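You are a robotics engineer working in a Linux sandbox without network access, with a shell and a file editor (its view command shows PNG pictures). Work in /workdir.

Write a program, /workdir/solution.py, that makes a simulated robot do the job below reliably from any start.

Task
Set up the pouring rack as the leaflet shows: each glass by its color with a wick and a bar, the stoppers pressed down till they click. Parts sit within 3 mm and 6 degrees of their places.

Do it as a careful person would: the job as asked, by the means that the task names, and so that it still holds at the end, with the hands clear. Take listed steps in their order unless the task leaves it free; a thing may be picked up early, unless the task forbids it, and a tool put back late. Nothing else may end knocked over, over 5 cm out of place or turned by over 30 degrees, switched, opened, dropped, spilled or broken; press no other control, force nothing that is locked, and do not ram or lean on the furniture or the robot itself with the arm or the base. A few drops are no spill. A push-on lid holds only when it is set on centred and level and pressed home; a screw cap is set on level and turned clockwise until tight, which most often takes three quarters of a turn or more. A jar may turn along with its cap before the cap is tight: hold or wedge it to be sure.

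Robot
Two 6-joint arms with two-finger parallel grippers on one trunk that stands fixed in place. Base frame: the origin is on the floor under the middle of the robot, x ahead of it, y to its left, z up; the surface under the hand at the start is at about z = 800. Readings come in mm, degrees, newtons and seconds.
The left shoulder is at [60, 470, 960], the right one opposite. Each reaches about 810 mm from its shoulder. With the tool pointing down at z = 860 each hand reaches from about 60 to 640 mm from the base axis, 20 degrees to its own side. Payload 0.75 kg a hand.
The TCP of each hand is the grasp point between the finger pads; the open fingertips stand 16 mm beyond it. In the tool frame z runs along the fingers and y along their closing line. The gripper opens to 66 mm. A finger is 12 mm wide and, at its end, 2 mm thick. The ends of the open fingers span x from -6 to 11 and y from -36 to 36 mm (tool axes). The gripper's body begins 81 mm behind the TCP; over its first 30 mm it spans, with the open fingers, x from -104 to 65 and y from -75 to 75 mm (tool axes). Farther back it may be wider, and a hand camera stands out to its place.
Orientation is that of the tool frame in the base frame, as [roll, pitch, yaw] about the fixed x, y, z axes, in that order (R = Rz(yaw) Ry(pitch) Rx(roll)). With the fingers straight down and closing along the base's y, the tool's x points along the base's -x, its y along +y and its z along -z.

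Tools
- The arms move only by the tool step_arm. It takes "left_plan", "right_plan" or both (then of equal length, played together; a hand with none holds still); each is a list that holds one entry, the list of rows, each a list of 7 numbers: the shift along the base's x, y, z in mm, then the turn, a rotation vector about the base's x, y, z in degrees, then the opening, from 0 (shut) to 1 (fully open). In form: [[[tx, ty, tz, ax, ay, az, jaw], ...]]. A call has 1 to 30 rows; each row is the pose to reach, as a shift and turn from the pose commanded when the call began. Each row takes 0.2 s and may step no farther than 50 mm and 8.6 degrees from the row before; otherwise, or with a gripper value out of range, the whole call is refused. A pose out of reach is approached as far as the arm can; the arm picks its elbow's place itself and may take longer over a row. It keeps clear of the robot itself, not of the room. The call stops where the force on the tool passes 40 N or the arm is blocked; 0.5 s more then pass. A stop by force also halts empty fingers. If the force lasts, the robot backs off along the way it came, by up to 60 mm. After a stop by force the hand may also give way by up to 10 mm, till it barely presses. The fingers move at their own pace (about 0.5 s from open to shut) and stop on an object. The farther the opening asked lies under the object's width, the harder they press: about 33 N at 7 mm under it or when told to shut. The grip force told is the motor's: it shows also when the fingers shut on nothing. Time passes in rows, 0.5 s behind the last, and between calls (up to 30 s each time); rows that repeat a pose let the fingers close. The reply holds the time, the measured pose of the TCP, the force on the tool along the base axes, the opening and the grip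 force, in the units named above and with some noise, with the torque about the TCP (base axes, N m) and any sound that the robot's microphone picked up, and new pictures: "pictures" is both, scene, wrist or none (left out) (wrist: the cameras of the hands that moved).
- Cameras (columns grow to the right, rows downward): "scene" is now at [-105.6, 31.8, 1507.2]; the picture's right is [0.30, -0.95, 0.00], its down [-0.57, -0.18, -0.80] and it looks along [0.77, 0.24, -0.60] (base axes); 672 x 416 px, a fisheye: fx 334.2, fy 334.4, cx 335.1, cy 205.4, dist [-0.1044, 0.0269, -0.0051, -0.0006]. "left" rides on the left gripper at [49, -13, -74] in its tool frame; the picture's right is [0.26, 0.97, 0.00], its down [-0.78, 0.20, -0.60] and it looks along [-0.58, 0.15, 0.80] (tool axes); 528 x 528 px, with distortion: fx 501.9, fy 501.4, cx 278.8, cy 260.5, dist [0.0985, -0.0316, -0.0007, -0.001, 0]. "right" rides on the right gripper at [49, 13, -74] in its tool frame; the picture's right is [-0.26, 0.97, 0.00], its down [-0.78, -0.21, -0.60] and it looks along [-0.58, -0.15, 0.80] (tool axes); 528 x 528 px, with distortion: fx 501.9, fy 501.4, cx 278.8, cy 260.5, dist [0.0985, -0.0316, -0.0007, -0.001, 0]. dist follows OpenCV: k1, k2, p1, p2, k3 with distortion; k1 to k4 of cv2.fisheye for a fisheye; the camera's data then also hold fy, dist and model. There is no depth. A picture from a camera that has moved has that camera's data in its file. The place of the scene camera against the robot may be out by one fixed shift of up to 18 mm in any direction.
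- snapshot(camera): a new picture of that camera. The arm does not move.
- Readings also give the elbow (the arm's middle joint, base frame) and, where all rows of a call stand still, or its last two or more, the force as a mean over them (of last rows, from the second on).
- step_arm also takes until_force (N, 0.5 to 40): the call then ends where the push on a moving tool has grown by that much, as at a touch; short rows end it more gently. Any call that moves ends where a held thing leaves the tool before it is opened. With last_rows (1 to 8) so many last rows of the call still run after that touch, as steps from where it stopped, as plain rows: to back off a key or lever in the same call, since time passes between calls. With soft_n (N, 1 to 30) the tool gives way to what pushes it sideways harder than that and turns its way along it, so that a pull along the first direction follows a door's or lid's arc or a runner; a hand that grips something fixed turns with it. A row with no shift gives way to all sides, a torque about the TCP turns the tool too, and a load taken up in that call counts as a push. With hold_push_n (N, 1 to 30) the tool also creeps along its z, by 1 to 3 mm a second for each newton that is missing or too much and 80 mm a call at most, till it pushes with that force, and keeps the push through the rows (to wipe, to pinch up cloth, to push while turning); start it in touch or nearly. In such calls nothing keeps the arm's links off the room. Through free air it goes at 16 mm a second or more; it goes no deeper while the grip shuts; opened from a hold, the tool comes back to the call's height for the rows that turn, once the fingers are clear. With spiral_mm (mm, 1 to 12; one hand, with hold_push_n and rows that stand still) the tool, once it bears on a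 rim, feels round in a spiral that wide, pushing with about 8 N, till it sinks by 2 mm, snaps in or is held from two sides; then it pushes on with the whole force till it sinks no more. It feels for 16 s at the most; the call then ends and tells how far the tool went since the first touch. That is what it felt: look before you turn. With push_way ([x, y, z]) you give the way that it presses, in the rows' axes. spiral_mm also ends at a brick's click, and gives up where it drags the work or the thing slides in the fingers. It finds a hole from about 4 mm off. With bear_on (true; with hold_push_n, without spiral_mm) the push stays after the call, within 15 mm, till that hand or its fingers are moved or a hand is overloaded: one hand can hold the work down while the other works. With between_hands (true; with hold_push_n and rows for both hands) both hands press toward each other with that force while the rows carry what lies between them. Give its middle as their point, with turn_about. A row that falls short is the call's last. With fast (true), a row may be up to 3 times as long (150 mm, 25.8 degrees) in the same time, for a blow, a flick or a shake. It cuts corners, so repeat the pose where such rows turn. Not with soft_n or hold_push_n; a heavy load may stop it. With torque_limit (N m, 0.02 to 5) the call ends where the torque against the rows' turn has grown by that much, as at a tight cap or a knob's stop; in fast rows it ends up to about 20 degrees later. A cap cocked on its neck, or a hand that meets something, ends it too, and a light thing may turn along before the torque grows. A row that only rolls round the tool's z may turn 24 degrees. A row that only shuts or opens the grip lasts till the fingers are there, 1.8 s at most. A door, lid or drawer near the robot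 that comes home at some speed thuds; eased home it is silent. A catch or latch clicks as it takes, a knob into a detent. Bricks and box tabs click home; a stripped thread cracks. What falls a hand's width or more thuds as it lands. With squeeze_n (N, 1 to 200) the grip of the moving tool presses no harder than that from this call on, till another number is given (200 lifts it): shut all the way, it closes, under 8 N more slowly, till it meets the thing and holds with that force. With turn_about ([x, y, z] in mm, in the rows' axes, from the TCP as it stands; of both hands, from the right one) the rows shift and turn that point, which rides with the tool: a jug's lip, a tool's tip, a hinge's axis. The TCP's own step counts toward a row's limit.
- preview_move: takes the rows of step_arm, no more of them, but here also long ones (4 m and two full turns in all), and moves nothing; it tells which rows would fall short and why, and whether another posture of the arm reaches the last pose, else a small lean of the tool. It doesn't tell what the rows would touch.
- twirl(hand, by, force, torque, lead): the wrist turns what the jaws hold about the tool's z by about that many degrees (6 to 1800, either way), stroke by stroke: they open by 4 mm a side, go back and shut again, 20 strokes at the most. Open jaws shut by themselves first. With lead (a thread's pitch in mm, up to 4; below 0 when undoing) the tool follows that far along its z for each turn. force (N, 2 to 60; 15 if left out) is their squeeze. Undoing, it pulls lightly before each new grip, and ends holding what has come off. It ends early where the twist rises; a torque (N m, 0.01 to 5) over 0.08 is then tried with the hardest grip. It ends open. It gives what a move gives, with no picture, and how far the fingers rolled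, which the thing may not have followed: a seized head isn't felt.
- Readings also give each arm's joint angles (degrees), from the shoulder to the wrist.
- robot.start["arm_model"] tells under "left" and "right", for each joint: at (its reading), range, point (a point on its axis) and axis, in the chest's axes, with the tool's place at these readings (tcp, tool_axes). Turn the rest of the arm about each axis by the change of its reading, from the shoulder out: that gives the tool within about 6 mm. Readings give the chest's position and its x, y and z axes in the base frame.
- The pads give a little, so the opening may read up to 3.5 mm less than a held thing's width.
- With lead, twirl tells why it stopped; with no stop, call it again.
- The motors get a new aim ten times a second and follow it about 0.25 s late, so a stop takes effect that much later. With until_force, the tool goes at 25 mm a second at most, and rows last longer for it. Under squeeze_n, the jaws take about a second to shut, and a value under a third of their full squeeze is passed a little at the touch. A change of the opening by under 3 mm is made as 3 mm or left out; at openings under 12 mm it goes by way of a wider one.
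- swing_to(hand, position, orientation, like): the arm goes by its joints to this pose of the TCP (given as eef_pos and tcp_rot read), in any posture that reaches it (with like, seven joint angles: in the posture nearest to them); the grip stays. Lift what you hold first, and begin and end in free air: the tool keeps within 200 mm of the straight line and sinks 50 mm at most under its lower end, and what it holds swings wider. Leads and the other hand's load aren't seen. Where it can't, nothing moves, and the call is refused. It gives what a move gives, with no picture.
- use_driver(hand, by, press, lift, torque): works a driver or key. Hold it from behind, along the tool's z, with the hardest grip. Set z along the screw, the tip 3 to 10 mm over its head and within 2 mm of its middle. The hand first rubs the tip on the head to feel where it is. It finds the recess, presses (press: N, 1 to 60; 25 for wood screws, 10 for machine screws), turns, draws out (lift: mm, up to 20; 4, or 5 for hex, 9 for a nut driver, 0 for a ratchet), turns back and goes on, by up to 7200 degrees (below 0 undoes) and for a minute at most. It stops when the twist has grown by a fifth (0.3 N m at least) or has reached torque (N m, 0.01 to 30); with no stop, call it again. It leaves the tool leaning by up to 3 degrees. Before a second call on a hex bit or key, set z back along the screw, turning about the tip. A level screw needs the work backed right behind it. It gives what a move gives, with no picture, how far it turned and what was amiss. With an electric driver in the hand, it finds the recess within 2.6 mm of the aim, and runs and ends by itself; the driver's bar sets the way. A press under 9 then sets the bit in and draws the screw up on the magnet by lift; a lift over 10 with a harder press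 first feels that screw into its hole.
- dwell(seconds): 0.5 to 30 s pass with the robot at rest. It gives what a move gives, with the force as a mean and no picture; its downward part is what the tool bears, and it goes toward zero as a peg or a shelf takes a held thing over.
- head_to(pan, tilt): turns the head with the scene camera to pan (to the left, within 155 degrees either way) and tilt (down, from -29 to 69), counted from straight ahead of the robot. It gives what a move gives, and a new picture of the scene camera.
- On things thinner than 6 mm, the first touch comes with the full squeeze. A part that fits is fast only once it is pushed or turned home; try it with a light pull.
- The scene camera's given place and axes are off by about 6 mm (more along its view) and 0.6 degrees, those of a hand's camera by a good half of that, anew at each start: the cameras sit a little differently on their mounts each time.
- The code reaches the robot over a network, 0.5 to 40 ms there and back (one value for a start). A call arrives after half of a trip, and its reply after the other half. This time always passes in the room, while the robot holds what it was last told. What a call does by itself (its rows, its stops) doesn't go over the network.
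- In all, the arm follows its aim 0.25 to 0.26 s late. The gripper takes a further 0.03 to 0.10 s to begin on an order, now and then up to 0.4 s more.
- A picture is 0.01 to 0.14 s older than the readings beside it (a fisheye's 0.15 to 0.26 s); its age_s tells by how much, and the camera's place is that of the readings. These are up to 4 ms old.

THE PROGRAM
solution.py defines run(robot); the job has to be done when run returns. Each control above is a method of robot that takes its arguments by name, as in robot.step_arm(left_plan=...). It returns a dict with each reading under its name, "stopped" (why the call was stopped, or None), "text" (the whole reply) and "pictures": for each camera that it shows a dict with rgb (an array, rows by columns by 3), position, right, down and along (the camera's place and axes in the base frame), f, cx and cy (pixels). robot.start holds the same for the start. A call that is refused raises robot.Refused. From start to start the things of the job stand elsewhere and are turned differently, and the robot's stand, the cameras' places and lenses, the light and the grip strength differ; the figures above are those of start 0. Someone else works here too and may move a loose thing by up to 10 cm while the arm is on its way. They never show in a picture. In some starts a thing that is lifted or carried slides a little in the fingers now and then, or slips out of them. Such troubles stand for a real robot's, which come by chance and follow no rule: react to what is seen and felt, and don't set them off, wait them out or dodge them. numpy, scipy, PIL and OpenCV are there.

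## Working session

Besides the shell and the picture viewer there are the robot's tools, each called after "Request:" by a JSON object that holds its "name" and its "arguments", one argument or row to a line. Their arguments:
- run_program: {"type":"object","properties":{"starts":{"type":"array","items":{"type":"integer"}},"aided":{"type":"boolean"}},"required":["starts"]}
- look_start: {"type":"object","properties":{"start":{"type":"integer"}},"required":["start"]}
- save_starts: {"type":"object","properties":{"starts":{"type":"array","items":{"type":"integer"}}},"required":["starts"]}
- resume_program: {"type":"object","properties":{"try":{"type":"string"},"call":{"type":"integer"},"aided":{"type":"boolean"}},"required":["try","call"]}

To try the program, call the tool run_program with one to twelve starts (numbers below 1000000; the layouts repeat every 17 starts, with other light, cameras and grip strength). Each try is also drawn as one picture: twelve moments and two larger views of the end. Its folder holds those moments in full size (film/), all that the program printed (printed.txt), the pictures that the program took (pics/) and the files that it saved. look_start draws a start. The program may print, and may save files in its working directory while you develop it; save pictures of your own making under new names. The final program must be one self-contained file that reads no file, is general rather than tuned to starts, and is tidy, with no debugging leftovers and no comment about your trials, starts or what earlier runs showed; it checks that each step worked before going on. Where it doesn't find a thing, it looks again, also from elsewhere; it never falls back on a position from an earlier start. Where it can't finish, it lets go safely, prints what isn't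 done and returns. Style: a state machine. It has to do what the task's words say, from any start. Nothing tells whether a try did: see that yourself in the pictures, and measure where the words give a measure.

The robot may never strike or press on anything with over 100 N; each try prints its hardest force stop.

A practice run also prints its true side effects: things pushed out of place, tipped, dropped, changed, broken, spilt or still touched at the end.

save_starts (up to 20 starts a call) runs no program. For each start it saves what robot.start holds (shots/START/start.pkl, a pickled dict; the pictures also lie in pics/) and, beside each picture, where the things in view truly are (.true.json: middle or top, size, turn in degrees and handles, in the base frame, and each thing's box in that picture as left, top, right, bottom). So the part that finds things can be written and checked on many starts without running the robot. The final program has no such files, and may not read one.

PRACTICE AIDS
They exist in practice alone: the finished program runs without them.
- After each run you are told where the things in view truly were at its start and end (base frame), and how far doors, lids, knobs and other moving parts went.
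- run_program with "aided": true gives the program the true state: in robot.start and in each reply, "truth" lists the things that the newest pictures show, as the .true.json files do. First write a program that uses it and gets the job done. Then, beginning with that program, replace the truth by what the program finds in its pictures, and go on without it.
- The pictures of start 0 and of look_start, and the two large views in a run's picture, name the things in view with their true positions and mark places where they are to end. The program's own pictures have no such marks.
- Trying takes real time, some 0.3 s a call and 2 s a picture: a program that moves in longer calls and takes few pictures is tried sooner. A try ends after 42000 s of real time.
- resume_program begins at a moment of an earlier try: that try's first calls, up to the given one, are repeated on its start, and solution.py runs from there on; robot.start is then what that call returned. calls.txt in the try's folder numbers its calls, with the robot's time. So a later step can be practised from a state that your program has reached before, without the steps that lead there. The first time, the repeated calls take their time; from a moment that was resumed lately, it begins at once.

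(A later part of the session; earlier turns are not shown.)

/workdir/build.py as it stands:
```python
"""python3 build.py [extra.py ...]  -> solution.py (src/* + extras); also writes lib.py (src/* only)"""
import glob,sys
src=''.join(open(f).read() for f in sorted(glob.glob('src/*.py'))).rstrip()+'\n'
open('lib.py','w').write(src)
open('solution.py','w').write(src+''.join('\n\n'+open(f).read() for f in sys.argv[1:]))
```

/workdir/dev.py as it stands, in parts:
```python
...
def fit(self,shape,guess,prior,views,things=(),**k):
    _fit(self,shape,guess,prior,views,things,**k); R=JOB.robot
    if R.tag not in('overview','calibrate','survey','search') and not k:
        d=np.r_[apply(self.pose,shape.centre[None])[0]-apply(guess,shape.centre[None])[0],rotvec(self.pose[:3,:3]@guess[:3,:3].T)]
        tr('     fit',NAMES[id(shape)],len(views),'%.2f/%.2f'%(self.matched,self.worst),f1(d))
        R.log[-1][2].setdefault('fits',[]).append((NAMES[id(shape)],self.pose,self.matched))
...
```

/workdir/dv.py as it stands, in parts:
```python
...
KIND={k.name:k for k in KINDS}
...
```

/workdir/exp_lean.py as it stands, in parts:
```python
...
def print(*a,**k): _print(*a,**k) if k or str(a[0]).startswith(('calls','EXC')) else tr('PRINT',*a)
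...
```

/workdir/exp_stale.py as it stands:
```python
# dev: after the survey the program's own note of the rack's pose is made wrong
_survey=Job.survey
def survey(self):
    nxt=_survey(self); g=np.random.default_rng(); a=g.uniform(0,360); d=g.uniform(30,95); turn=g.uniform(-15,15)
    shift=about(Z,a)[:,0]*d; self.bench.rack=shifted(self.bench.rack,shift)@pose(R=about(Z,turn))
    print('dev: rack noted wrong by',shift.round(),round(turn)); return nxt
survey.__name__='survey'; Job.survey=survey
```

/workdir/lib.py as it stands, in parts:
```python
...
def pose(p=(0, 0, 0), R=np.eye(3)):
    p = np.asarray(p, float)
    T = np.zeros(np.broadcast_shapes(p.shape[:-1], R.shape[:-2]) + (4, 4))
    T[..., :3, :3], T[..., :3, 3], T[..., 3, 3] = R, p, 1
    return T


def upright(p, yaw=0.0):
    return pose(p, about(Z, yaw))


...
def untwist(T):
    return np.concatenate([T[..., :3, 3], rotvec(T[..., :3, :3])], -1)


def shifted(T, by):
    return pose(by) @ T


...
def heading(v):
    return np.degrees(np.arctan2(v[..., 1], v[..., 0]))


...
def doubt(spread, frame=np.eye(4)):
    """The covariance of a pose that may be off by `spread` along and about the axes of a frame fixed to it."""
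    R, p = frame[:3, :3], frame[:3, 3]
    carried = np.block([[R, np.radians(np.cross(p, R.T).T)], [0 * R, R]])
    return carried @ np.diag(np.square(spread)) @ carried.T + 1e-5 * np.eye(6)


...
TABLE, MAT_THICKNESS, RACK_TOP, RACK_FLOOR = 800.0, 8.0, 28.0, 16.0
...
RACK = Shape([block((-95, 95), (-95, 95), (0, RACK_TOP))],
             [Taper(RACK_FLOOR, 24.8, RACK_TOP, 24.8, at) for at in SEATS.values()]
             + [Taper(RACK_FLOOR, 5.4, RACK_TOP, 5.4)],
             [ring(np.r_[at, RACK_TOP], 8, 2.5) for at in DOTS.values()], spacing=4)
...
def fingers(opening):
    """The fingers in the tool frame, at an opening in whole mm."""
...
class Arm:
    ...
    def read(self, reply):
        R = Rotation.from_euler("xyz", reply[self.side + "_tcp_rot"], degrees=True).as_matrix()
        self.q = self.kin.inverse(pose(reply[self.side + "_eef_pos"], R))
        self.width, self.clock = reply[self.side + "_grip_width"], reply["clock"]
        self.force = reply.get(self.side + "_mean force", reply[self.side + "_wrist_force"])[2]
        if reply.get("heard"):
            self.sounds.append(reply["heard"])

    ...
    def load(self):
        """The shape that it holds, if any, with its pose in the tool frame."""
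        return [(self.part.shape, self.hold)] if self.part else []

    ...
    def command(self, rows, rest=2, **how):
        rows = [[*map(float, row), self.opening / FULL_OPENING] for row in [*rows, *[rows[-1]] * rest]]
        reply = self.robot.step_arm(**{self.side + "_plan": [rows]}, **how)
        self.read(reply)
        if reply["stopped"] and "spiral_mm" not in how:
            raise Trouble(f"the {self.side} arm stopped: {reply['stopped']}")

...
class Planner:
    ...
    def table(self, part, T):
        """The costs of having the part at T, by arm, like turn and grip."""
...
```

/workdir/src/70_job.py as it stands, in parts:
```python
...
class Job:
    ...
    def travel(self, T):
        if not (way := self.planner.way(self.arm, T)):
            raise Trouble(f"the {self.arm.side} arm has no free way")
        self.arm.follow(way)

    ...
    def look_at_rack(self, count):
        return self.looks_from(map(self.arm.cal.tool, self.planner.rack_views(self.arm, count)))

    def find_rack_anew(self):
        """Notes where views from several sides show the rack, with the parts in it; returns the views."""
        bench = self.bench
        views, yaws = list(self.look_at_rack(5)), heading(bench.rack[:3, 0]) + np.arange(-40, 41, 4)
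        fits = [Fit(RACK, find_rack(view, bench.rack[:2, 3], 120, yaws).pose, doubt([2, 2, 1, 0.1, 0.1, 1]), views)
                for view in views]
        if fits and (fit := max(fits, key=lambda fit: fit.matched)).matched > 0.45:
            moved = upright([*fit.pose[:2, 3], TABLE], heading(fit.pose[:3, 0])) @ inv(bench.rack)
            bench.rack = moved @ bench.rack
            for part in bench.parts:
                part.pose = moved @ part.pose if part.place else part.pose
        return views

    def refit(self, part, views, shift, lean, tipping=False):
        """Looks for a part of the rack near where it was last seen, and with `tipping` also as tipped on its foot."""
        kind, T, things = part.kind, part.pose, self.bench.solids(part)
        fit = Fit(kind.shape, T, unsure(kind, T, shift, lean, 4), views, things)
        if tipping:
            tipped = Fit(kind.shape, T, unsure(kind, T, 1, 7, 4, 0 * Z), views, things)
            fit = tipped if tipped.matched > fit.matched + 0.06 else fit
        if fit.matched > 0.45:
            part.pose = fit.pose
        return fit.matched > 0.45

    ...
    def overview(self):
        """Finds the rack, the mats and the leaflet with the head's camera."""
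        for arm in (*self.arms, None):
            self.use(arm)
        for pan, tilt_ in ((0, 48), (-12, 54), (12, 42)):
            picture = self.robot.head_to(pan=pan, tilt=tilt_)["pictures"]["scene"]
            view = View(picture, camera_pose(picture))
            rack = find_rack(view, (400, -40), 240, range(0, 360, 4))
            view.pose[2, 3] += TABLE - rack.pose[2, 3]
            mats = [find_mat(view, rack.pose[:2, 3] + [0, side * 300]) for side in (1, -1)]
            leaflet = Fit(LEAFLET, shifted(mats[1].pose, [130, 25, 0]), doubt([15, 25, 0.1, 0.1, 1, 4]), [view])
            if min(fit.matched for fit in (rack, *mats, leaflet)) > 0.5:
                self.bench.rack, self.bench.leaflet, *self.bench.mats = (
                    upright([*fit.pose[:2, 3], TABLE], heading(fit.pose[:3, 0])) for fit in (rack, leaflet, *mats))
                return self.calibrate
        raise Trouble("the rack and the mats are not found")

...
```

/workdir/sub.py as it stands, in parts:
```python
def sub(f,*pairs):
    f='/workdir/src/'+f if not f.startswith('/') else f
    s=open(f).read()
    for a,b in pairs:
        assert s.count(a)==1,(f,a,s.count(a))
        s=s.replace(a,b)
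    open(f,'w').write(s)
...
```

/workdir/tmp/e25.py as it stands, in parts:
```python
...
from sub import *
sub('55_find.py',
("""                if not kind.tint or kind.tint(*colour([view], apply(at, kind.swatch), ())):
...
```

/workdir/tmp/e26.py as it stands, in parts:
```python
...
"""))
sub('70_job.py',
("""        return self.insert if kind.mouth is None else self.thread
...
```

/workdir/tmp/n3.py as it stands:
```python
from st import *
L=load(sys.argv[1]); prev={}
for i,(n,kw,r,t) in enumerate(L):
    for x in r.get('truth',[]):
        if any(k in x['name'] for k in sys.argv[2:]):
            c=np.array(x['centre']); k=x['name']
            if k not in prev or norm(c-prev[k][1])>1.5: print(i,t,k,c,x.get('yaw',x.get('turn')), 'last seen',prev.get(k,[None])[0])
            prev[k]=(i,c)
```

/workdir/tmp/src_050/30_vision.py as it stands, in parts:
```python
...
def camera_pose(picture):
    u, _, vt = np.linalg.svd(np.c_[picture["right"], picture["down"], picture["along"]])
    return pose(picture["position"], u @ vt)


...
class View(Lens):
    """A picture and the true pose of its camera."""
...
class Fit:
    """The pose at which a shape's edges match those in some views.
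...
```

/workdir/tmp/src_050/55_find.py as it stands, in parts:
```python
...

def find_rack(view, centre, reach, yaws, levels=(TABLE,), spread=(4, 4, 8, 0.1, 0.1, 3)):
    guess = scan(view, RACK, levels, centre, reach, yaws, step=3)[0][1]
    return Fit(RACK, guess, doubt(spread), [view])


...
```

View /workdir/tmp/a.png

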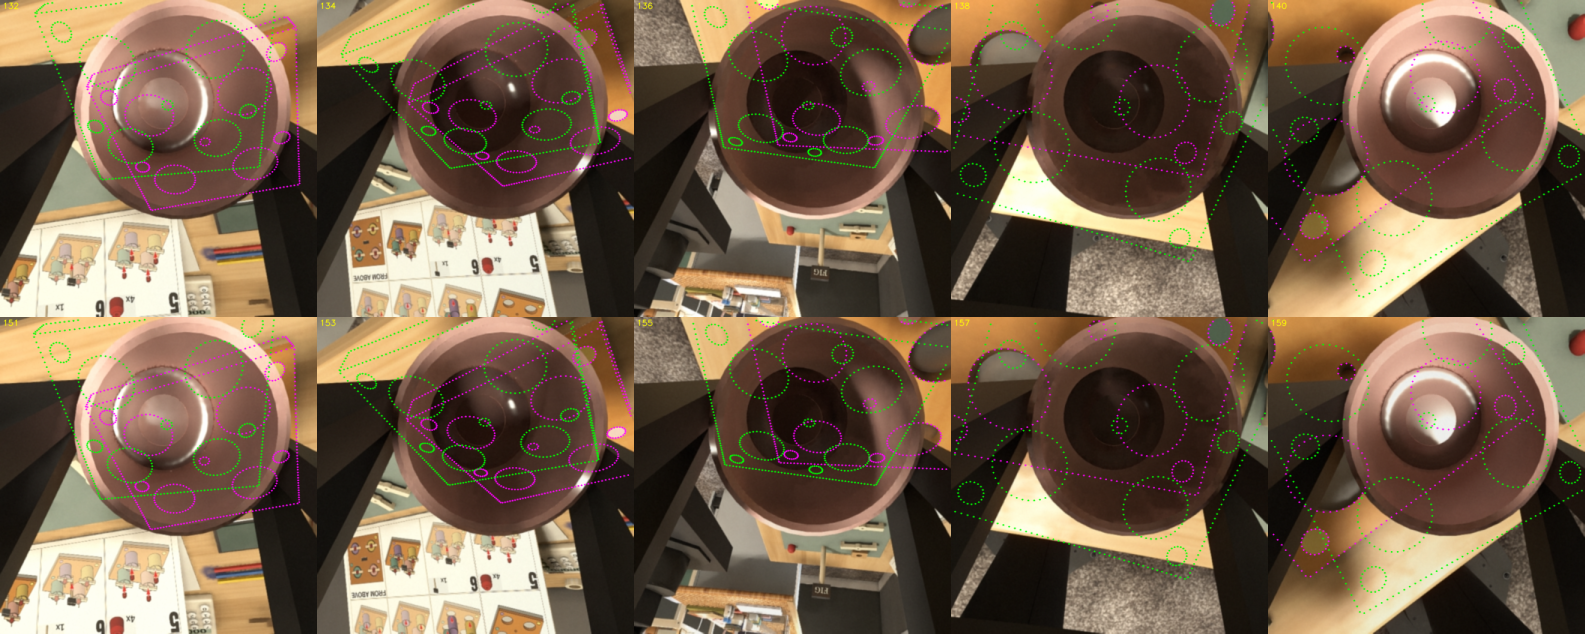

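```bash
cd /workdir && export OMP_NUM_THREADS=1 OPENBLAS_NUM_THREADS=1 && python3 - <<'E'
from sub import *
s=open('src/70_job.py').read()
a=s.index("    def find_rack_anew(self):"); b=s.index("    def refit(self")
s=s[:a]+'''    def find_rack_anew(self):
        """Notes where the head and the hand see the rack, with the parts in it; returns the hand's views."""
        bench = self.bench
        self.travel(self.arm.parking)
        picture = self.robot.snapshot(camera="scene")["pictures"]["scene"]
        views, yaws = list(self.look_at_rack(5)), heading(bench.rack[:3, 0]) + np.arange(-40, 41, 4)
        guesses = [find_rack(view, bench.rack[:2, 3], 120, yaws)
                   for view in (View(picture, camera_pose(picture)), *views)]
        fits = [Fit(RACK, on_table(guess.pose), doubt([2, 2, 1, 0.1, 0.1, 1]), views) for guess in guesses]
        if (fit := max(fits, key=lambda fit: fit.matched)).matched > 0.45:
            moved = on_table(fit.pose) @ inv(bench.rack)
            bench.rack = moved @ bench.rack
            for part in bench.parts:
                part.pose = moved @ part.pose if part.place else part.pose
        return views

'''+s[b:]
open('src/70_job.py','w').write(s)
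sub('70_job.py',('''                    upright([*fit.pose[:2, 3], TABLE], heading(fit.pose[:3, 0])) for fit in (rack, leaflet, *mats))''',
'''                    on_table(fit.pose) for fit in (rack, leaflet, *mats))'''))
sub('55_find.py',('''def find_rack(view''','''def on_table(T):
    """The nearest pose that stands level on the table."""
    return upright([*T[:2, 3], TABLE], heading(T[:3, 0]))


def find_rack(view'''))
E
python3 build.py rec.py dev.py exp_stale.py; sed -n '/^class Fit/,/^def scan/p' src/30_vision.py; ls runs/060_start318/film | head -20
cd tmp; cat > n5.py <<'E'
from st import *
import glob
for run in sys.argv[1:]:
    L=load(run)
    B=[r['bench'] for n,kw,r,t in L if 'bench' in r and t=='calibrate'][-1]; S=[r['bench'] for n,kw,r,t in L if 'bench' in r and t=='carry'][0]
    pic=[r['pictures']['scene'] for n,kw,r,t in L if n=='head_to'][-1]
    views=[]
    for n,kw,r,t in L:
        if t=='relocate' and 'cam' in r and len(views)<5:
            back=inv(r['cam'])@r['tool']
            views.append(View(list(r['pictures'].values())[0],r['cam'],[(fingers(round(r['width'])),back),(KIND[r['held']].shape,back@r['hold'])]))
    yaws=heading(S['rack'][:3,0])+np.arange(-40,41,4)
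    g=find_rack(View(pic,camera_pose(pic)),S['rack'][:2,3],120,yaws)
    for off in ([0,0,0],[2,-2,0],[-3,2,0]):
        f=Fit(RACK,shifted(on_table(g.pose),off),doubt([2,2,1,.1,.1,1]),views)
        print(run,'head %.2f'%g.matched,untwist(inv(B['rack'])@on_table(g.pose)),'fit %.2f'%f.matched,untwist(inv(B['rack'])@f.pose))
E
python3 n5.py 060_start318 060_start294 060_start323 060_start333
```

```text
class Fit:
    """The pose at which a shape's edges match those in some views.

    `prior` is the covariance of the guess. `matched` is the share of the visible edges that were
    found, `worst` that share in the view where it is least. Neighbouring points of an edge err
    alike, so they count as no more than so many `clues`.
    """

    def __init__(self, shape, guess, prior, views, things=(), clues=np.inf):
        self.shape, self.pose, self.guess, self.views, self.clues = shape, guess, guess, views, clues
        self.covariance, self.firmness, self.found = prior, inv(prior), []
        self.matched = self.worst = 0.0
        for stage in (self.search, self.refine):
            self.edges = [view.outline(shape, self.pose, things) for view in views]
            if sum(map(len, self.edges)) < 10:
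                return
            stage()

    def profiles(self, offsets, every=1):
        pairs = [view.profiles(edges[::every], self.pose, offsets)
                 for view, edges in zip(self.views, self.edges) if len(edges)]
        return (np.vstack(column) for column in zip(*pairs))

    def search(self):
        """Narrows a cloud of candidate poses down on the best match."""
        draws = np.random.default_rng(0).normal(size=(3000, 6))
        cloud, offsets = self.covariance * 1.7, np.arange(-50.0, 51)
        for _ in range(6):
            contrast, slopes = self.profiles(offsets, sum(map(len, self.edges)) // 200 + 1)
            trials = draws @ np.linalg.cholesky(cloud).T
            shifts = trials @ slopes.T
            blur = np.clip(shifts.std() / 6, 0.7, 4)
            reward = cv2.GaussianBlur(contrast ** 2 / (1 + contrast ** 2), (0, 1), blur)
            scores = reward[np.arange(len(reward)), np.clip(np.rint(shifts) + 50, 0, 100).astype(int)].mean(1)
            strayed = untwist(inv(self.guess) @ self.pose) + trials
            best = trials[np.argsort(np.log(scores + 1e-6) - 0.008 * (strayed @ self.firmness * strayed).sum(1))[-30:]]
            self.pose = self.pose @ twist(best[-8:].mean(0))
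            cloud = np.cov(best.T) + 0.1 * cloud

    def refine(self):
        """Moves each edge onto the nearest peak of contrast, discounting those that disagree with the rest."""
        offsets = np.arange(-5, 5.1, 0.5)
        inner = offsets[1:-1]
        for window in (2.5, 2.0, 1.5, 1.5):
            contrast, slopes = self.profiles(offsets)
            before, peak, after = contrast[:, :-2], contrast[:, 1:-1], contrast[:, 2:]
            weighted = np.sqrt(peak) * (peak >= np.maximum(before, after)) * np.exp(-0.5 * (inner / window) ** 2)
            pick = np.arange(len(peak)), weighted.argmax(1)
            before, peak, after = before[pick], peak[pick], after[pick]
            found = inner[pick[1]] + 0.25 * np.clip((before - after) / (before - 2 * peak + after - 1e-6), -1, 1)
            trust = peak ** 2 / (1 + peak ** 2) * (weighted[pick] > 0)
            strayed, step = untwist(inv(self.guess) @ self.pose), np.zeros(6)
            for _ in range(5):
                misses = found - slopes @ step
                weights = trust * min(1, self.clues / len(trust)) / (1 + (misses / (0.4 * window)) ** 2) ** 2
                self.covariance = inv(slopes.T * weights @ slopes + self.firmness)
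                step = self.covariance @ (slopes.T @ (weights * found) - self.firmness @ strayed)
            self.pose = self.pose @ twist(step)
        hits = (abs(misses) < 1.2) & (trust > 0.35)
        by_view = np.split(hits, np.cumsum([len(edges) for edges in self.edges]))
        self.matched, self.worst = hits.mean(), min(some.mean() for some in by_view if len(some) > 4)
        self.found = [edges[some] for edges, some in zip(self.edges, by_view)]

    def share(self, picks):
        """The share that was found of those edges that a test picks."""
        found, edges = (sum(picks(rows).sum() for rows in lists) for lists in (self.found, self.edges))
        return found / max(edges, 1)

    def explained(self):
        """How many pixels of the views lie at the edges that were found, each counted once."""
        total = 0
        for view, edges in zip(self.views, self.found):
            ends = edges[:, None, :3] + self.shape.spacing * edges[:, None, 3:] * [[-0.5], [0.5]]
            mask = np.zeros(view.size[::-1], np.uint8)
            total += cv2.polylines(mask, list(np.int32(view.project(apply(self.pose, ends)))), False, 1, 3).sum()
        return total


def scan(view, shape, levels, centre, reach, yaws, rest=np.eye(4), step=2.0, count=1):
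00_0s.png
01_51s.png
02_92s.png
03_154s.png
04_277s.png
05_385s.png
06_632s.png
07_823s.png
08_1018s.png
09_1252s.png
10_1463s.png
11_1758s.png
060_start318 head 0.96 [ 0.09 -0.1   0.    0.    0.   -0.08] fit 0.90 [ 0.05 -0.13 -0.02  0.04  0.03  0.07]
060_start318 head 0.96 [ 0.09 -0.1   0.    0.    0.   -0.08] fit 0.89 [ 0.06 -0.13 -0.04  0.04  0.03  0.07]
060_start318 head 0.96 [ 0.09 -0.1   0.    0.    0.   -0.08] fit 0.90 [ 0.03 -0.11 -0.03  0.05  0.03  0.06]
060_start294 head 0.83 [-0.09 -0.07  0.    0.    0.    0.02] fit 0.90 [-0.01  0.18 -0.16 -0.04  0.01 -0.05]
060_start294 head 0.83 [-0.09 -0.07  0.    0.    0.    0.02] fit 0.90 [-0.01  0.17 -0.16 -0.04  0.01 -0.05]
060_start294 head 0.83 [-0.09 -0.07  0.    0.    0.    0.02] fit 0.90 [-0.02  0.18 -0.17 -0.04  0.01 -0.05]
060_start323 head 0.86 [ 0.1  -0.03  0.    0.    0.    0.01] fit 0.95 [ 0.23 -0.32 -0.12 -0.03 -0.03  0.01]
060_start323 head 0.86 [ 0.1  -0.03  0.    0.    0.    0.01] fit 0.94 [ 0.25 -0.32 -0.13 -0.03 -0.03  0.02]
060_start323 head 0.86 [ 0.1  -0.03  0.    0.    0.    0.01] fit 0.95 [ 0.22 -0.32 -0.1  -0.03 -0.03  0.  ]
060_start333 head 0.94 [-0.08 -0.05  0.    0.    0.   -0.03] fit 0.99 [-0.13 -0.1   0.01 -0.01 -0.   -0.09]
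060_start333 head 0.94 [-0.08 -0.05  0.    0.    0.   -0.03] fit 0.99 [-0.12 -0.1   0.02 -0.01 -0.   -0.09]
060_start333 head 0.94 [-0.08 -0.05  0.    0.    0.   -0.03] fit 1.00 [-0.13 -0.1   0.02 -0.01 -0.   -0.09]
```

Request:
{"name": "run_program", "arguments": {
  "starts": [335,345,352],
  "aided": true
}}

```text
start 335: the program ran to its end; ended at 1455 s after 888 calls; force stops 0; side effects: none; picture: runs/061_start335/film.png
truly, at the start (base frame, mm): pouring rack middle [443.0, -32.0, 814.0], turned -88.0 degrees; pink votive glass middle [518.0, 152.0, 841.0], turned -116.0 degrees; votive wick middle [364.0, 381.0, 857.0], turned -86.0 degrees; wick bar middle [447.0, -168.0, 814.0], turned 18.0 degrees; teal votive glass middle [477.0, 419.0, 841.0], turned -48.0 degrees; votive wick middle [369.0, 303.0, 857.0], turned -86.0 degrees; wick bar middle [454.0, -270.0, 814.0], turned -149.0 degrees; yellow votive glass middle [469.0, 231.0, 841.0], turned -86.0 degrees; votive wick middle [375.0, 225.0, 857.0], turned -86.0 degrees; wick bar middle [475.0, -315.0, 814.0], turned 0.0 degrees; purple votive glass middle [464.0, 309.0, 841.0], turned -86.0 degrees; votive wick middle [380.0, 147.0, 857.0], turned -86.0 degrees; wick bar middle [479.0, -408.0, 814.0], turned -172.0 degrees; scent marker middle [413.0, -444.0, 857.0], turned -1.0 degrees; wick stopper middle [375.0, -203.0, 815.0], turned -90.0 degrees; wick stopper middle [315.0, -234.0, 807.0], turned 19.0 degrees
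truly, at the end (base frame, mm): pouring rack middle [443.0, -32.0, 814.0], turned -88.0 degrees; pink votive glass middle [490.0, 18.0, 849.0], turned -128.0 degrees; wick bar middle [490.0, 18.0, 882.0], turned 93.0 degrees; teal votive glass middle [491.0, -79.0, 849.0], turned -75.0 degrees; votive wick middle [396.0, -81.0, 871.0], turned 118.0 degrees; wick bar middle [393.0, 15.0, 882.0], turned 92.0 degrees; yellow votive glass middle [394.0, 15.0, 849.0], turned -113.0 degrees; votive wick middle [394.0, 15.0, 871.0], turned 173.0 degrees; wick bar middle [491.0, -78.0, 882.0], turned 92.0 degrees; purple votive glass middle [397.0, -81.0, 849.0], turned 97.0 degrees; wick bar middle [396.0, -81.0, 882.0], turned 93.0 degrees; scent marker middle [443.0, -32.0, 865.0], turned -87.0 degrees; bar board middle [430.0, -320.0, 810.0], turned -90.0 degrees; glass board middle [422.0, 267.0, 804.0], turned -86.0 degrees
dev: rack noted wrong by [ -6. -63.   0.] 8
carry: the rack is not seen
The rack is set up.
calls 889 cpu 181 MB 193

start 345: the program ran to its end; ended at 1697 s after 1033 calls; force stops 0; side effects: none; picture: runs/061_start345/film.png
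truly, at the start (base frame, mm): pouring rack middle [430.0, 20.0, 814.0], turned -90.0 degrees; pink votive glass middle [513.0, 178.0, 841.0], turned -47.0 degrees; votive wick middle [371.0, 427.0, 857.0], turned -87.0 degrees; wick bar middle [460.0, -175.0, 814.0], turned -9.0 degrees; teal votive glass middle [486.0, 448.0, 841.0], turned -152.0 degrees; votive wick middle [375.0, 349.0, 857.0], turned -87.0 degrees; wick bar middle [454.0, -221.0, 814.0], turned -172.0 degrees; yellow votive glass middle [461.0, 280.0, 841.0], turned 151.0 degrees; votive wick middle [380.0, 271.0, 857.0], turned -87.0 degrees; wick bar middle [479.0, -292.0, 814.0], turned -3.0 degrees; purple votive glass middle [470.0, 354.0, 841.0], turned -87.0 degrees; votive wick middle [384.0, 193.0, 857.0], turned -87.0 degrees; wick bar middle [474.0, -367.0, 814.0], turned 163.0 degrees; scent marker middle [484.0, -106.0, 849.0], turned 124.0 degrees; wick stopper middle [335.0, -226.0, 815.0], turned 131.0 degrees; wick stopper middle [366.0, -304.0, 815.0], turned -140.0 degrees
truly, at the end (base frame, mm): pouring rack middle [430.0, 20.0, 814.0], turned -90.0 degrees; pink votive glass middle [477.0, 67.0, 849.0], turned -61.0 degrees; wick bar middle [478.0, -29.0, 882.0], turned 90.0 degrees; teal votive glass middle [478.0, -28.0, 849.0], turned 179.0 degrees; votive wick middle [381.0, -27.0, 871.0], turned -10.0 degrees; wick bar middle [380.0, 67.0, 882.0], turned -90.0 degrees; yellow votive glass middle [381.0, 67.0, 849.0], turned -86.0 degrees; wick bar middle [381.0, -27.0, 882.0], turned 90.0 degrees; purple votive glass middle [382.0, -27.0, 849.0], turned 94.0 degrees; votive wick middle [380.0, 67.0, 871.0], turned 43.0 degrees; wick bar middle [478.0, 67.0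, 882.0], turned -89.0 degrees; scent marker middle [430.0, 20.0, 865.0], turned 90.0 degrees; glass board middle [428.0, 313.0, 804.0], turned -87.0 degrees; bar board middle [443.0, -299.0, 810.0], turned -95.0 degrees
dev: rack noted wrong by [ -1. -55.   0.] -10
carry: the rack is not seen
seat: the stopper does not click
The rack is set up.
calls 1034 cpu 159 MB 215

start 352: the program ran to its end; ended at 1586 s after 948 calls; force stops 0; side effects: none; picture: runs/061_start352/film.png
truly, at the start (base frame, mm): pouring rack middle [443.0, -32.0, 814.0], turned -88.0 degrees; pink votive glass middle [518.0, 152.0, 841.0], turned -116.0 degrees; votive wick middle [364.0, 381.0, 857.0], turned -86.0 degrees; wick bar middle [447.0, -168.0, 814.0], turned 18.0 degrees; teal votive glass middle [477.0, 419.0, 841.0], turned -48.0 degrees; votive wick middle [369.0, 303.0, 857.0], turned -86.0 degrees; wick bar middle [454.0, -270.0, 814.0], turned -149.0 degrees; yellow votive glass middle [469.0, 231.0, 841.0], turned -86.0 degrees; votive wick middle [375.0, 225.0, 857.0], turned -86.0 degrees; wick bar middle [475.0, -315.0, 814.0], turned 0.0 degrees; purple votive glass middle [464.0, 309.0, 841.0], turned -86.0 degrees; votive wick middle [380.0, 147.0, 857.0], turned -86.0 degrees; wick bar middle [479.0, -408.0, 814.0], turned -172.0 degrees; scent marker middle [413.0, -444.0, 857.0], turned -1.0 degrees; wick stopper middle [375.0, -203.0, 815.0], turned -90.0 degrees; wick stopper middle [315.0, -234.0, 807.0], turned 19.0 degrees
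truly, at the end (base frame, mm): pouring rack middle [443.0, -32.0, 814.0], turned -88.0 degrees; pink votive glass middle [490.0, 19.0, 849.0], turned -129.0 degrees; wick bar middle [393.0, 14.0, 882.0], turned 93.0 degrees; teal votive glass middle [491.0, -78.0, 849.0], turned -77.0 degrees; votive wick middle [396.0, -81.0, 871.0], turned 114.0 degrees; wick bar middle [490.0, -78.0, 882.0], turned 93.0 degrees; yellow votive glass middle [393.0, 14.0, 849.0], turned -114.0 degrees; votive wick middle [394.0, 14.0, 871.0], turned 173.0 degrees; wick bar middle [490.0, 19.0, 882.0], turned -89.0 degrees; purple votive glass middle [397.0, -81.0, 849.0], turned 123.0 degrees; votive wick middle [491.0, -78.0, 871.0], turned 119.0 degrees; wick bar middle [397.0, -81.0, 882.0], turned 93.0 degrees; scent marker middle [443.0, -32.0, 865.0], turned -88.0 degrees; bar board middle [430.0, -320.0, 810.0], turned -90.0 degrees; glass board middle [422.0, 267.0, 804.0], turned -86.0 degrees
dev: rack noted wrong by [ 53. -22.   0.] 10
carry: the rack is not seen
The rack is set up.
calls 949 cpu 223 MB 208
```

```bash
cd /workdir; export OMP_NUM_THREADS=1 OPENBLAS_NUM_THREADS=1; r=runs/061_start345; grep -vE '^   (hold|lower|close_in)|     fit' $r/trace.txt | grep -B8 -A14 'does not click' | cut -c1-120; cd tmp; python3 n3.py 061_start345 'bar board'; python3 judge.py 061_start335 061_start345 061_start352
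```

```text
search@839
choose@850
locate@850 yellow stopper right w16 lean 24 from [ 320. -133.  808.] tilt 1.0 to stopper of the yellow seat
pick@855
carry@865
thread@869
slide@883
seat@888
TROUBLE seat 905 the stopper does not click
recover@905
carry@907
put_down@907
let_go@907
choose@918
search@918
choose@930
locate@930 yellow stopper right w16 lean 35 from [ 419. -239.  816.] tilt 1.0 to stopper of the yellow seat
pick@936
carry@946
thread@951
slide@960
seat@965
   cmd@972 snap F 20.86
5 calibrate bar board [ 434. -295.  810.] -93.0 last seen None
920 search bar board [ 445. -298.  810.] -94.0 last seen 865
996 pick bar board [ 443. -299.  810.] -95.0 last seen 995
061_start335 snaps 4 rack moved 0 g1.8 w1.7 b1.7 s1.7 m0.5 OK
061_start345 snaps 4 rack moved 0 g1.4 w2.2 b2.2 s2.2 m0.5 OK
061_start352 snaps 4 rack moved 0 g1.7 w1.7 b2.7 s1.7 m0.5 OK
```

```bash
cd /workdir; export OMP_NUM_THREADS=1 OPENBLAS_NUM_THREADS=1; r=runs/061_start345; sed -n '/^locate@7[5-9]/,/^locate@930/p' $r/trace.txt | grep -v '     fit' | cut -c1-125 | tail -62; cd tmp; cat > n6.py <<'E'
from st import *
L=load(sys.argv[1]); a,b=map(int,sys.argv[2:4])
for i in range(a,b):
    n,kw,r,t=L[i]
    if 'tool' in r and n=='step_arm':
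        s=r['side']; st=[(x['centre'],x['tilt']) for x in r.get('truth',[]) if 'stopper' in x['name'] and norm(np.subtract(x['centre'],r['tool'][:3,3]))<45]
        print(i,t,r['tool'][:3,3].round(1),'F',r.get(s+'_mean force',r[s+'_wrist_force']),'w',r[s+'_grip_width'],r.get('heard') or '',st)
E
python3 n6.py 061_start345 883 920
```

```text
locate@782 purple stopper right w16 lean 12 from [ 394. -388.  816.] tilt 1.0 to stopper of the purple seat
pick@789
   close_in off [-0.5 -1.1 -0.2] rot [0.4 -0.4 0.4] F 2.04 q [  19.    7.  132.  -12.   33. -114.]
   hold@799 [-0.7 0.2 -0.7 0.0 0.0 0.0] w 12.2 
carry@799
   hold@803 [-0.5 0.0 -0.7 -0.0 -0.2 0.0] w 12.2 
   hold@805 [-0.6 0.1 -0.7 0.0 -0.1 0.0] w 12.2 
thread@805
   close_in off [-0.6 0.0 0.6] rot [0.5 -0.2 0.0] F 1.58 q [ 49.  32.  67.  12.  71. 142.]
   hold@811 [-0.6 0.2 -0.7 0.0 -0.1 0.0] w 12.2 
   lower off [1.2 0.1 -0.0] dF -0.6
slide@814
   close_in off [-0.9 0.1 -0.4] rot [0.1 -0.5 0.4] F 1.78 q [ 49.  33.  70.  12.  66. 141.]
   lower off [-1.3 -1.1 -0.9] dF 4.7
seat@819
   cmd@825 snap F 18.57
release@828
verify@830
choose@835
locate@835 yellow stopper right w16 lean 24 from [343. -98. 807.] tilt 1.0 to stopper of the yellow seat
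   cpu 9
choose@839
search@839
choose@850
locate@850 yellow stopper right w16 lean 24 from [ 320. -133.  808.] tilt 1.0 to stopper of the yellow seat
pick@855
   close_in off [-0.2 -0.4 -0.1] rot [0.5 -0.2 0.1] F 1.57 q [ 40.  29. 100.  31.  61.  60.]
   hold@865 [0.1 0.1 -0.1 0.0 -0.3 0.0] w 12.9 
carry@865
   hold@867 [0.0 0.1 -0.1 0.0 -0.3 0.0] w 12.9 
   hold@869 [0.0 0.1 -0.1 0.0 -0.3 0.0] w 12.9 
thread@869
   close_in off [0.1 1.6 2.4] rot [0.0 0.3 -0.2] F -0.4 q [ 52.  43.  51.  20.  67. 144.]
   hold@875 [0.0 0.1 -0.1 0.0 -0.3 0.0] w 12.9 
   close_in off [1.0 -1.4 -0.4] rot [0.5 -0.3 0.4] F 1.74 q [ 53.  42.  51.  20.  67. 143.]
   hold@880 [0.0 0.1 -0.1 0.0 -0.3 0.0] w 12.9 
   lower off [-0.9 -0.0 1.4] dF 0.0
slide@883
   close_in off [1.3 1.3 -0.3] rot [-0.4 0.2 0.5] F -0.98 q [ 53.  44.  54.  20.  63. 142.]
   lower off [0.8 0.6 -0.7] dF 0.8
seat@888
TROUBLE seat 905 the stopper does not click
recover@905
   hold@907 [2.3 0.0 -6.7 0.1 -0.2 0.1] w 14.1 SLIDE
carry@907
put_down@907
let_go@907
   close_in off [1.0 -0.7 -0.6] rot [0.0 0.1 0.0] F 2.02 q [ 24.  14. 122.  37.  32. 110.]
   lower off [0.4 -0.6 -10.2] dF 5.8
choose@918
search@918
choose@930
locate@930 yellow stopper right w16 lean 35 from [ 419. -239.  816.] tilt 1.0 to stopper of the yellow seat
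883 thread [397.   60.7 928. ] F [0.11, 1.5, 1.75] w 14.4  [([385.0, 66.0, 917.0], 1)]
884 slide [396.1  58.5 915.1] F [2.02, 2.31, 1.6] w 14.8  [([384.0, 63.0, 905.0], 0)]
885 slide [394.7  59.1 915.1] F [-2.0, -2.14, 0.51] w 14.8  [([383.0, 64.0, 904.0], 0)]
886 slide [394.5  60.5 909.7] F [-4.98, -7.24, -0.57] w 14.8  [([382.0, 66.0, 899.0], 0)]
887 slide [393.7  61.1 909.3] F [-4.95, -7.38, -0.98] w 14.8  [([382.0, 66.0, 899.0], 0)]
888 slide [394.1  61.8 907.9] F [-4.57, -6.87, -0.13] w 14.8  [([382.0, 67.0, 897.0], 0)]
889 seat [394.3  62.2 907.5] F [-1.61, -3.12, 2.15] w 14.8  [([382.0, 67.0, 897.0], 0)]
890 seat [394.6  62.4 907.2] F [-0.69, -1.12, 5.78] w 14.8  [([382.0, 68.0, 897.0], 0)]
891 seat [393.6  62.8 906.9] F [-0.01, -0.75, 9.83] w 14.8  [([381.0, 68.0, 897.0], 0)]
892 seat [394.1  63.2 906.7] F [-0.79, -1.49, 11.98] w 14.8  [([382.0, 68.0, 896.0], 0)]
893 seat [394.1  63.3 906.6] F [0.26, 0.28, 14.62] w 14.8  [([382.0, 68.0, 896.0], 0)]
894 seat [394.1  63.6 906.4] F [-3.28, -4.33, 17.56] w 14.8  [([382.0, 69.0, 896.0], 0)]
895 seat [394.5  64.4 906.1] F [0.26, -0.39, 20.19] w 14.8  [([382.0, 69.0, 896.0], 0)]
896 seat [393.8  63.6 901.5] F [1.32, 0.62, 21.25] w 14.1  [([382.0, 68.0, 898.0], 1)]
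897 seat [393.8  63.6 901.4] F [0.18, -0.34, 24.01] w 14.1  [([381.0, 68.0, 898.0], 1)]
898 seat [393.8  63.6 901.2] F [0.66, -0.17, 27.2] w 14.1  [([381.0, 68.0, 898.0], 1)]
899 seat [393.8  63.4 901.2] F [-3.49, -5.55, 27.31] w 14.1  [([381.0, 68.0, 898.0], 1)]
900 seat [393.9  63.8 901. ] F [-0.9, -2.5, 32.97] w 14.1  [([382.0, 68.0, 898.0], 1)]
901 seat [393.8  63.7 901. ] F [-5.84, -8.52, 33.11] w 14.1  [([381.0, 68.0, 898.0], 1)]
902 seat [394.2  63.9 901. ] F [-6.61, -9.28, 36.1] w 14.1  [([381.0, 68.0, 898.0], 1)]
903 seat [393.4  62.6 901.7] F [4.77, 7.37, 14.55] w 14.1  [([381.0, 67.0, 898.0], 1)]
904 seat [392.9  61.6 902.1] F [3.43, 5.2, 6.71] w 14.1  [([381.0, 66.0, 898.0], 1)]
905 seat [392.6  61.4 902.3] F [3.77, 5.41, 3.66] w 14.1  [([380.0, 66.0, 898.0], 1)]
906 recover [391.2  56.8 948.6] F [0.48, 0.04, -2.91] w 14.1  [([379.0, 61.0, 945.0], 1)]
908 let_go [ 408.9 -233.2  896.2] F [5.1, 2.4, -0.6] w 14.1  [([395.0, -229.0, 892.0], 1)]
909 let_go [ 404.7 -241.7  864.9] F [0.53, 0.38, 1.91] w 14.1  [([391.0, -238.0, 861.0], 1)]
910 let_go [ 409.  -245.3  841.6] F [0.7, 0.46, 2.39] w 14.1  [([395.0, -241.0, 837.0], 1)]
911 let_go [ 407.4 -244.9  836.5] F [1.0, -0.12, 2.34] w 14.1  [([393.0, -241.0, 832.0], 1)]
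912 let_go [ 406.3 -243.2  833.8] F [0.52, 0.05, 1.57] w 14.1  [([392.0, -239.0, 830.0], 1)]
913 let_go [ 404.7 -243.5  832.6] F [1.02, 0.74, 2.02] w 14.1  [([390.0, -239.0, 828.0], 1)]
914 let_go [ 404.5 -243.6  828.5] F [0.18, 0.37, 1.99] w 14.1  [([390.0, -239.0, 825.0], 1)]
915 let_go [ 405.  -244.   824.7] F [0.11, 0.4, 2.19] w 14.1  [([391.0, -240.0, 821.0], 1)]
916 let_go [ 405.4 -243.6  824.1] F [-3.1, -1.5, 7.83] w 14.1  [([391.0, -240.0, 820.0], 1)]
917 let_go [ 405. -242.  824.] F [-4.06, -0.61, 8.81] w 65.4  [([403.0, -242.0, 815.0], 0)]
918 let_go [ 405.8 -246.8  865.6] F [-0.47, -0.25, -2.85] w 66.1  []
919 search [ 447.  -238.9 1051.8] F [-4.28, -0.94, -1.09] w 66.1  []
```

```bash
cd /workdir && grep -h -c "does not click" runs/0[3-6]*/printed.txt 2>/dev/null | sort | uniq -c; grep -l "does not click" runs/0[2-6]*/printed.txt; for r in runs/0{37,39,5,6}*; do [ -f $r/trace.txt ] && grep -h 'snap F' $r/trace.txt | awk -v r=$r '{s=s" "int($NF+.5)} END{if(s) print substr(r,6), s}'; done | awk '{m=0;for(i=2;i<=NF;i++) if($i>m)m=$i; print m}' | sort -n | uniq -c | tr '\n' ';'; grep -h 'snap F' runs/061_start345/trace.txt
```

```text
    136 0
      1 1
runs/022_start47/printed.txt
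runs/061_start345/printed.txt
      1 14;      6 16;      6 17;      4 18;      6 19;     10 20;      4 21;      7 22;      1 23;      6 24;   cmd@721 snap F 10.4
   cmd@772 snap F 20.87
   cmd@825 snap F 18.57
   cmd@972 snap F 20.86
```

```bash
cd /workdir && export OMP_NUM_THREADS=1 OPENBLAS_NUM_THREADS=1 && python3 build.py && cp solution.py tmp/final_062.py && rm -rf tmp/src_062 && cp -r src tmp/src_062 && wc -l solution.py && awk 'length>120' solution.py | wc -l && grep -nE "open\(|pickle|truth|dev:|TODO|start ?[0-9]|trial[^s]" solution.py; grep -n "print(" solution.py; python3 - <<'E'
import ast,re,collections
s=open('/workdir/solution.py').read(); t=ast.parse(s)
c=collections.Counter(re.findall(r'\w+',s))
print('unused:',[n.name for n in ast.walk(t) if isinstance(n,(ast.FunctionDef,ast.ClassDef)) and c[n.name]<2])
print('unused names:',[n.id for n in ast.walk(t) if isinstance(n,ast.Name) and c[n.id]<2 and n.id not in dir(__builtins__)])
import solution
E
sed -n 1,40p solution.py
```

```text
2017 solution.py
0
1517:                print(f"{state.__name__}: {trouble}")
1521:        print("Not done: " + ", ".join(undone) if undone else "The rack is set up.")
1926:            print(f"verify: the {place} {fault}")
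unused: []
unused names: []
"""Sets up the votive pouring rack as its leaflet shows.

A state machine (class Job, at the end) calibrates both arms on pictures of the rack, finds the
parts, and then takes the leaflet's steps in their order: glasses, wicks, bars, stoppers, marker.
Every part is located by fitting its outline to hand-camera pictures: where it lies, in the
fingers, and again where it was put. Lengths are in mm, angles in degrees, poses are 4 x 4.
"""
import itertools
from collections import Counter
from functools import lru_cache

import cv2
import numpy as np
from numpy.linalg import inv, norm
from scipy.optimize import linear_sum_assignment
from scipy.spatial import ConvexHull
from scipy.spatial.transform import Rotation


# ---------------------------------------------------------------------------------- geometry

X, Y, Z = np.eye(3)


def rot(vector):
    """Rotation matrices of rotation vectors."""
    vector = np.asarray(vector, float)
    matrices = Rotation.from_rotvec(vector.reshape(-1, 3), degrees=True).as_matrix()
    return matrices.reshape(vector.shape[:-1] + (3, 3))


def about(axis, angle):
    return rot(np.multiply.outer(angle, axis))


def rotvec(R):
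    return Rotation.from_matrix(R.reshape(-1, 3, 3)).as_rotvec(degrees=True).reshape(R.shape[:-1])


def pose(p=(0, 0, 0), R=np.eye(3)):
```

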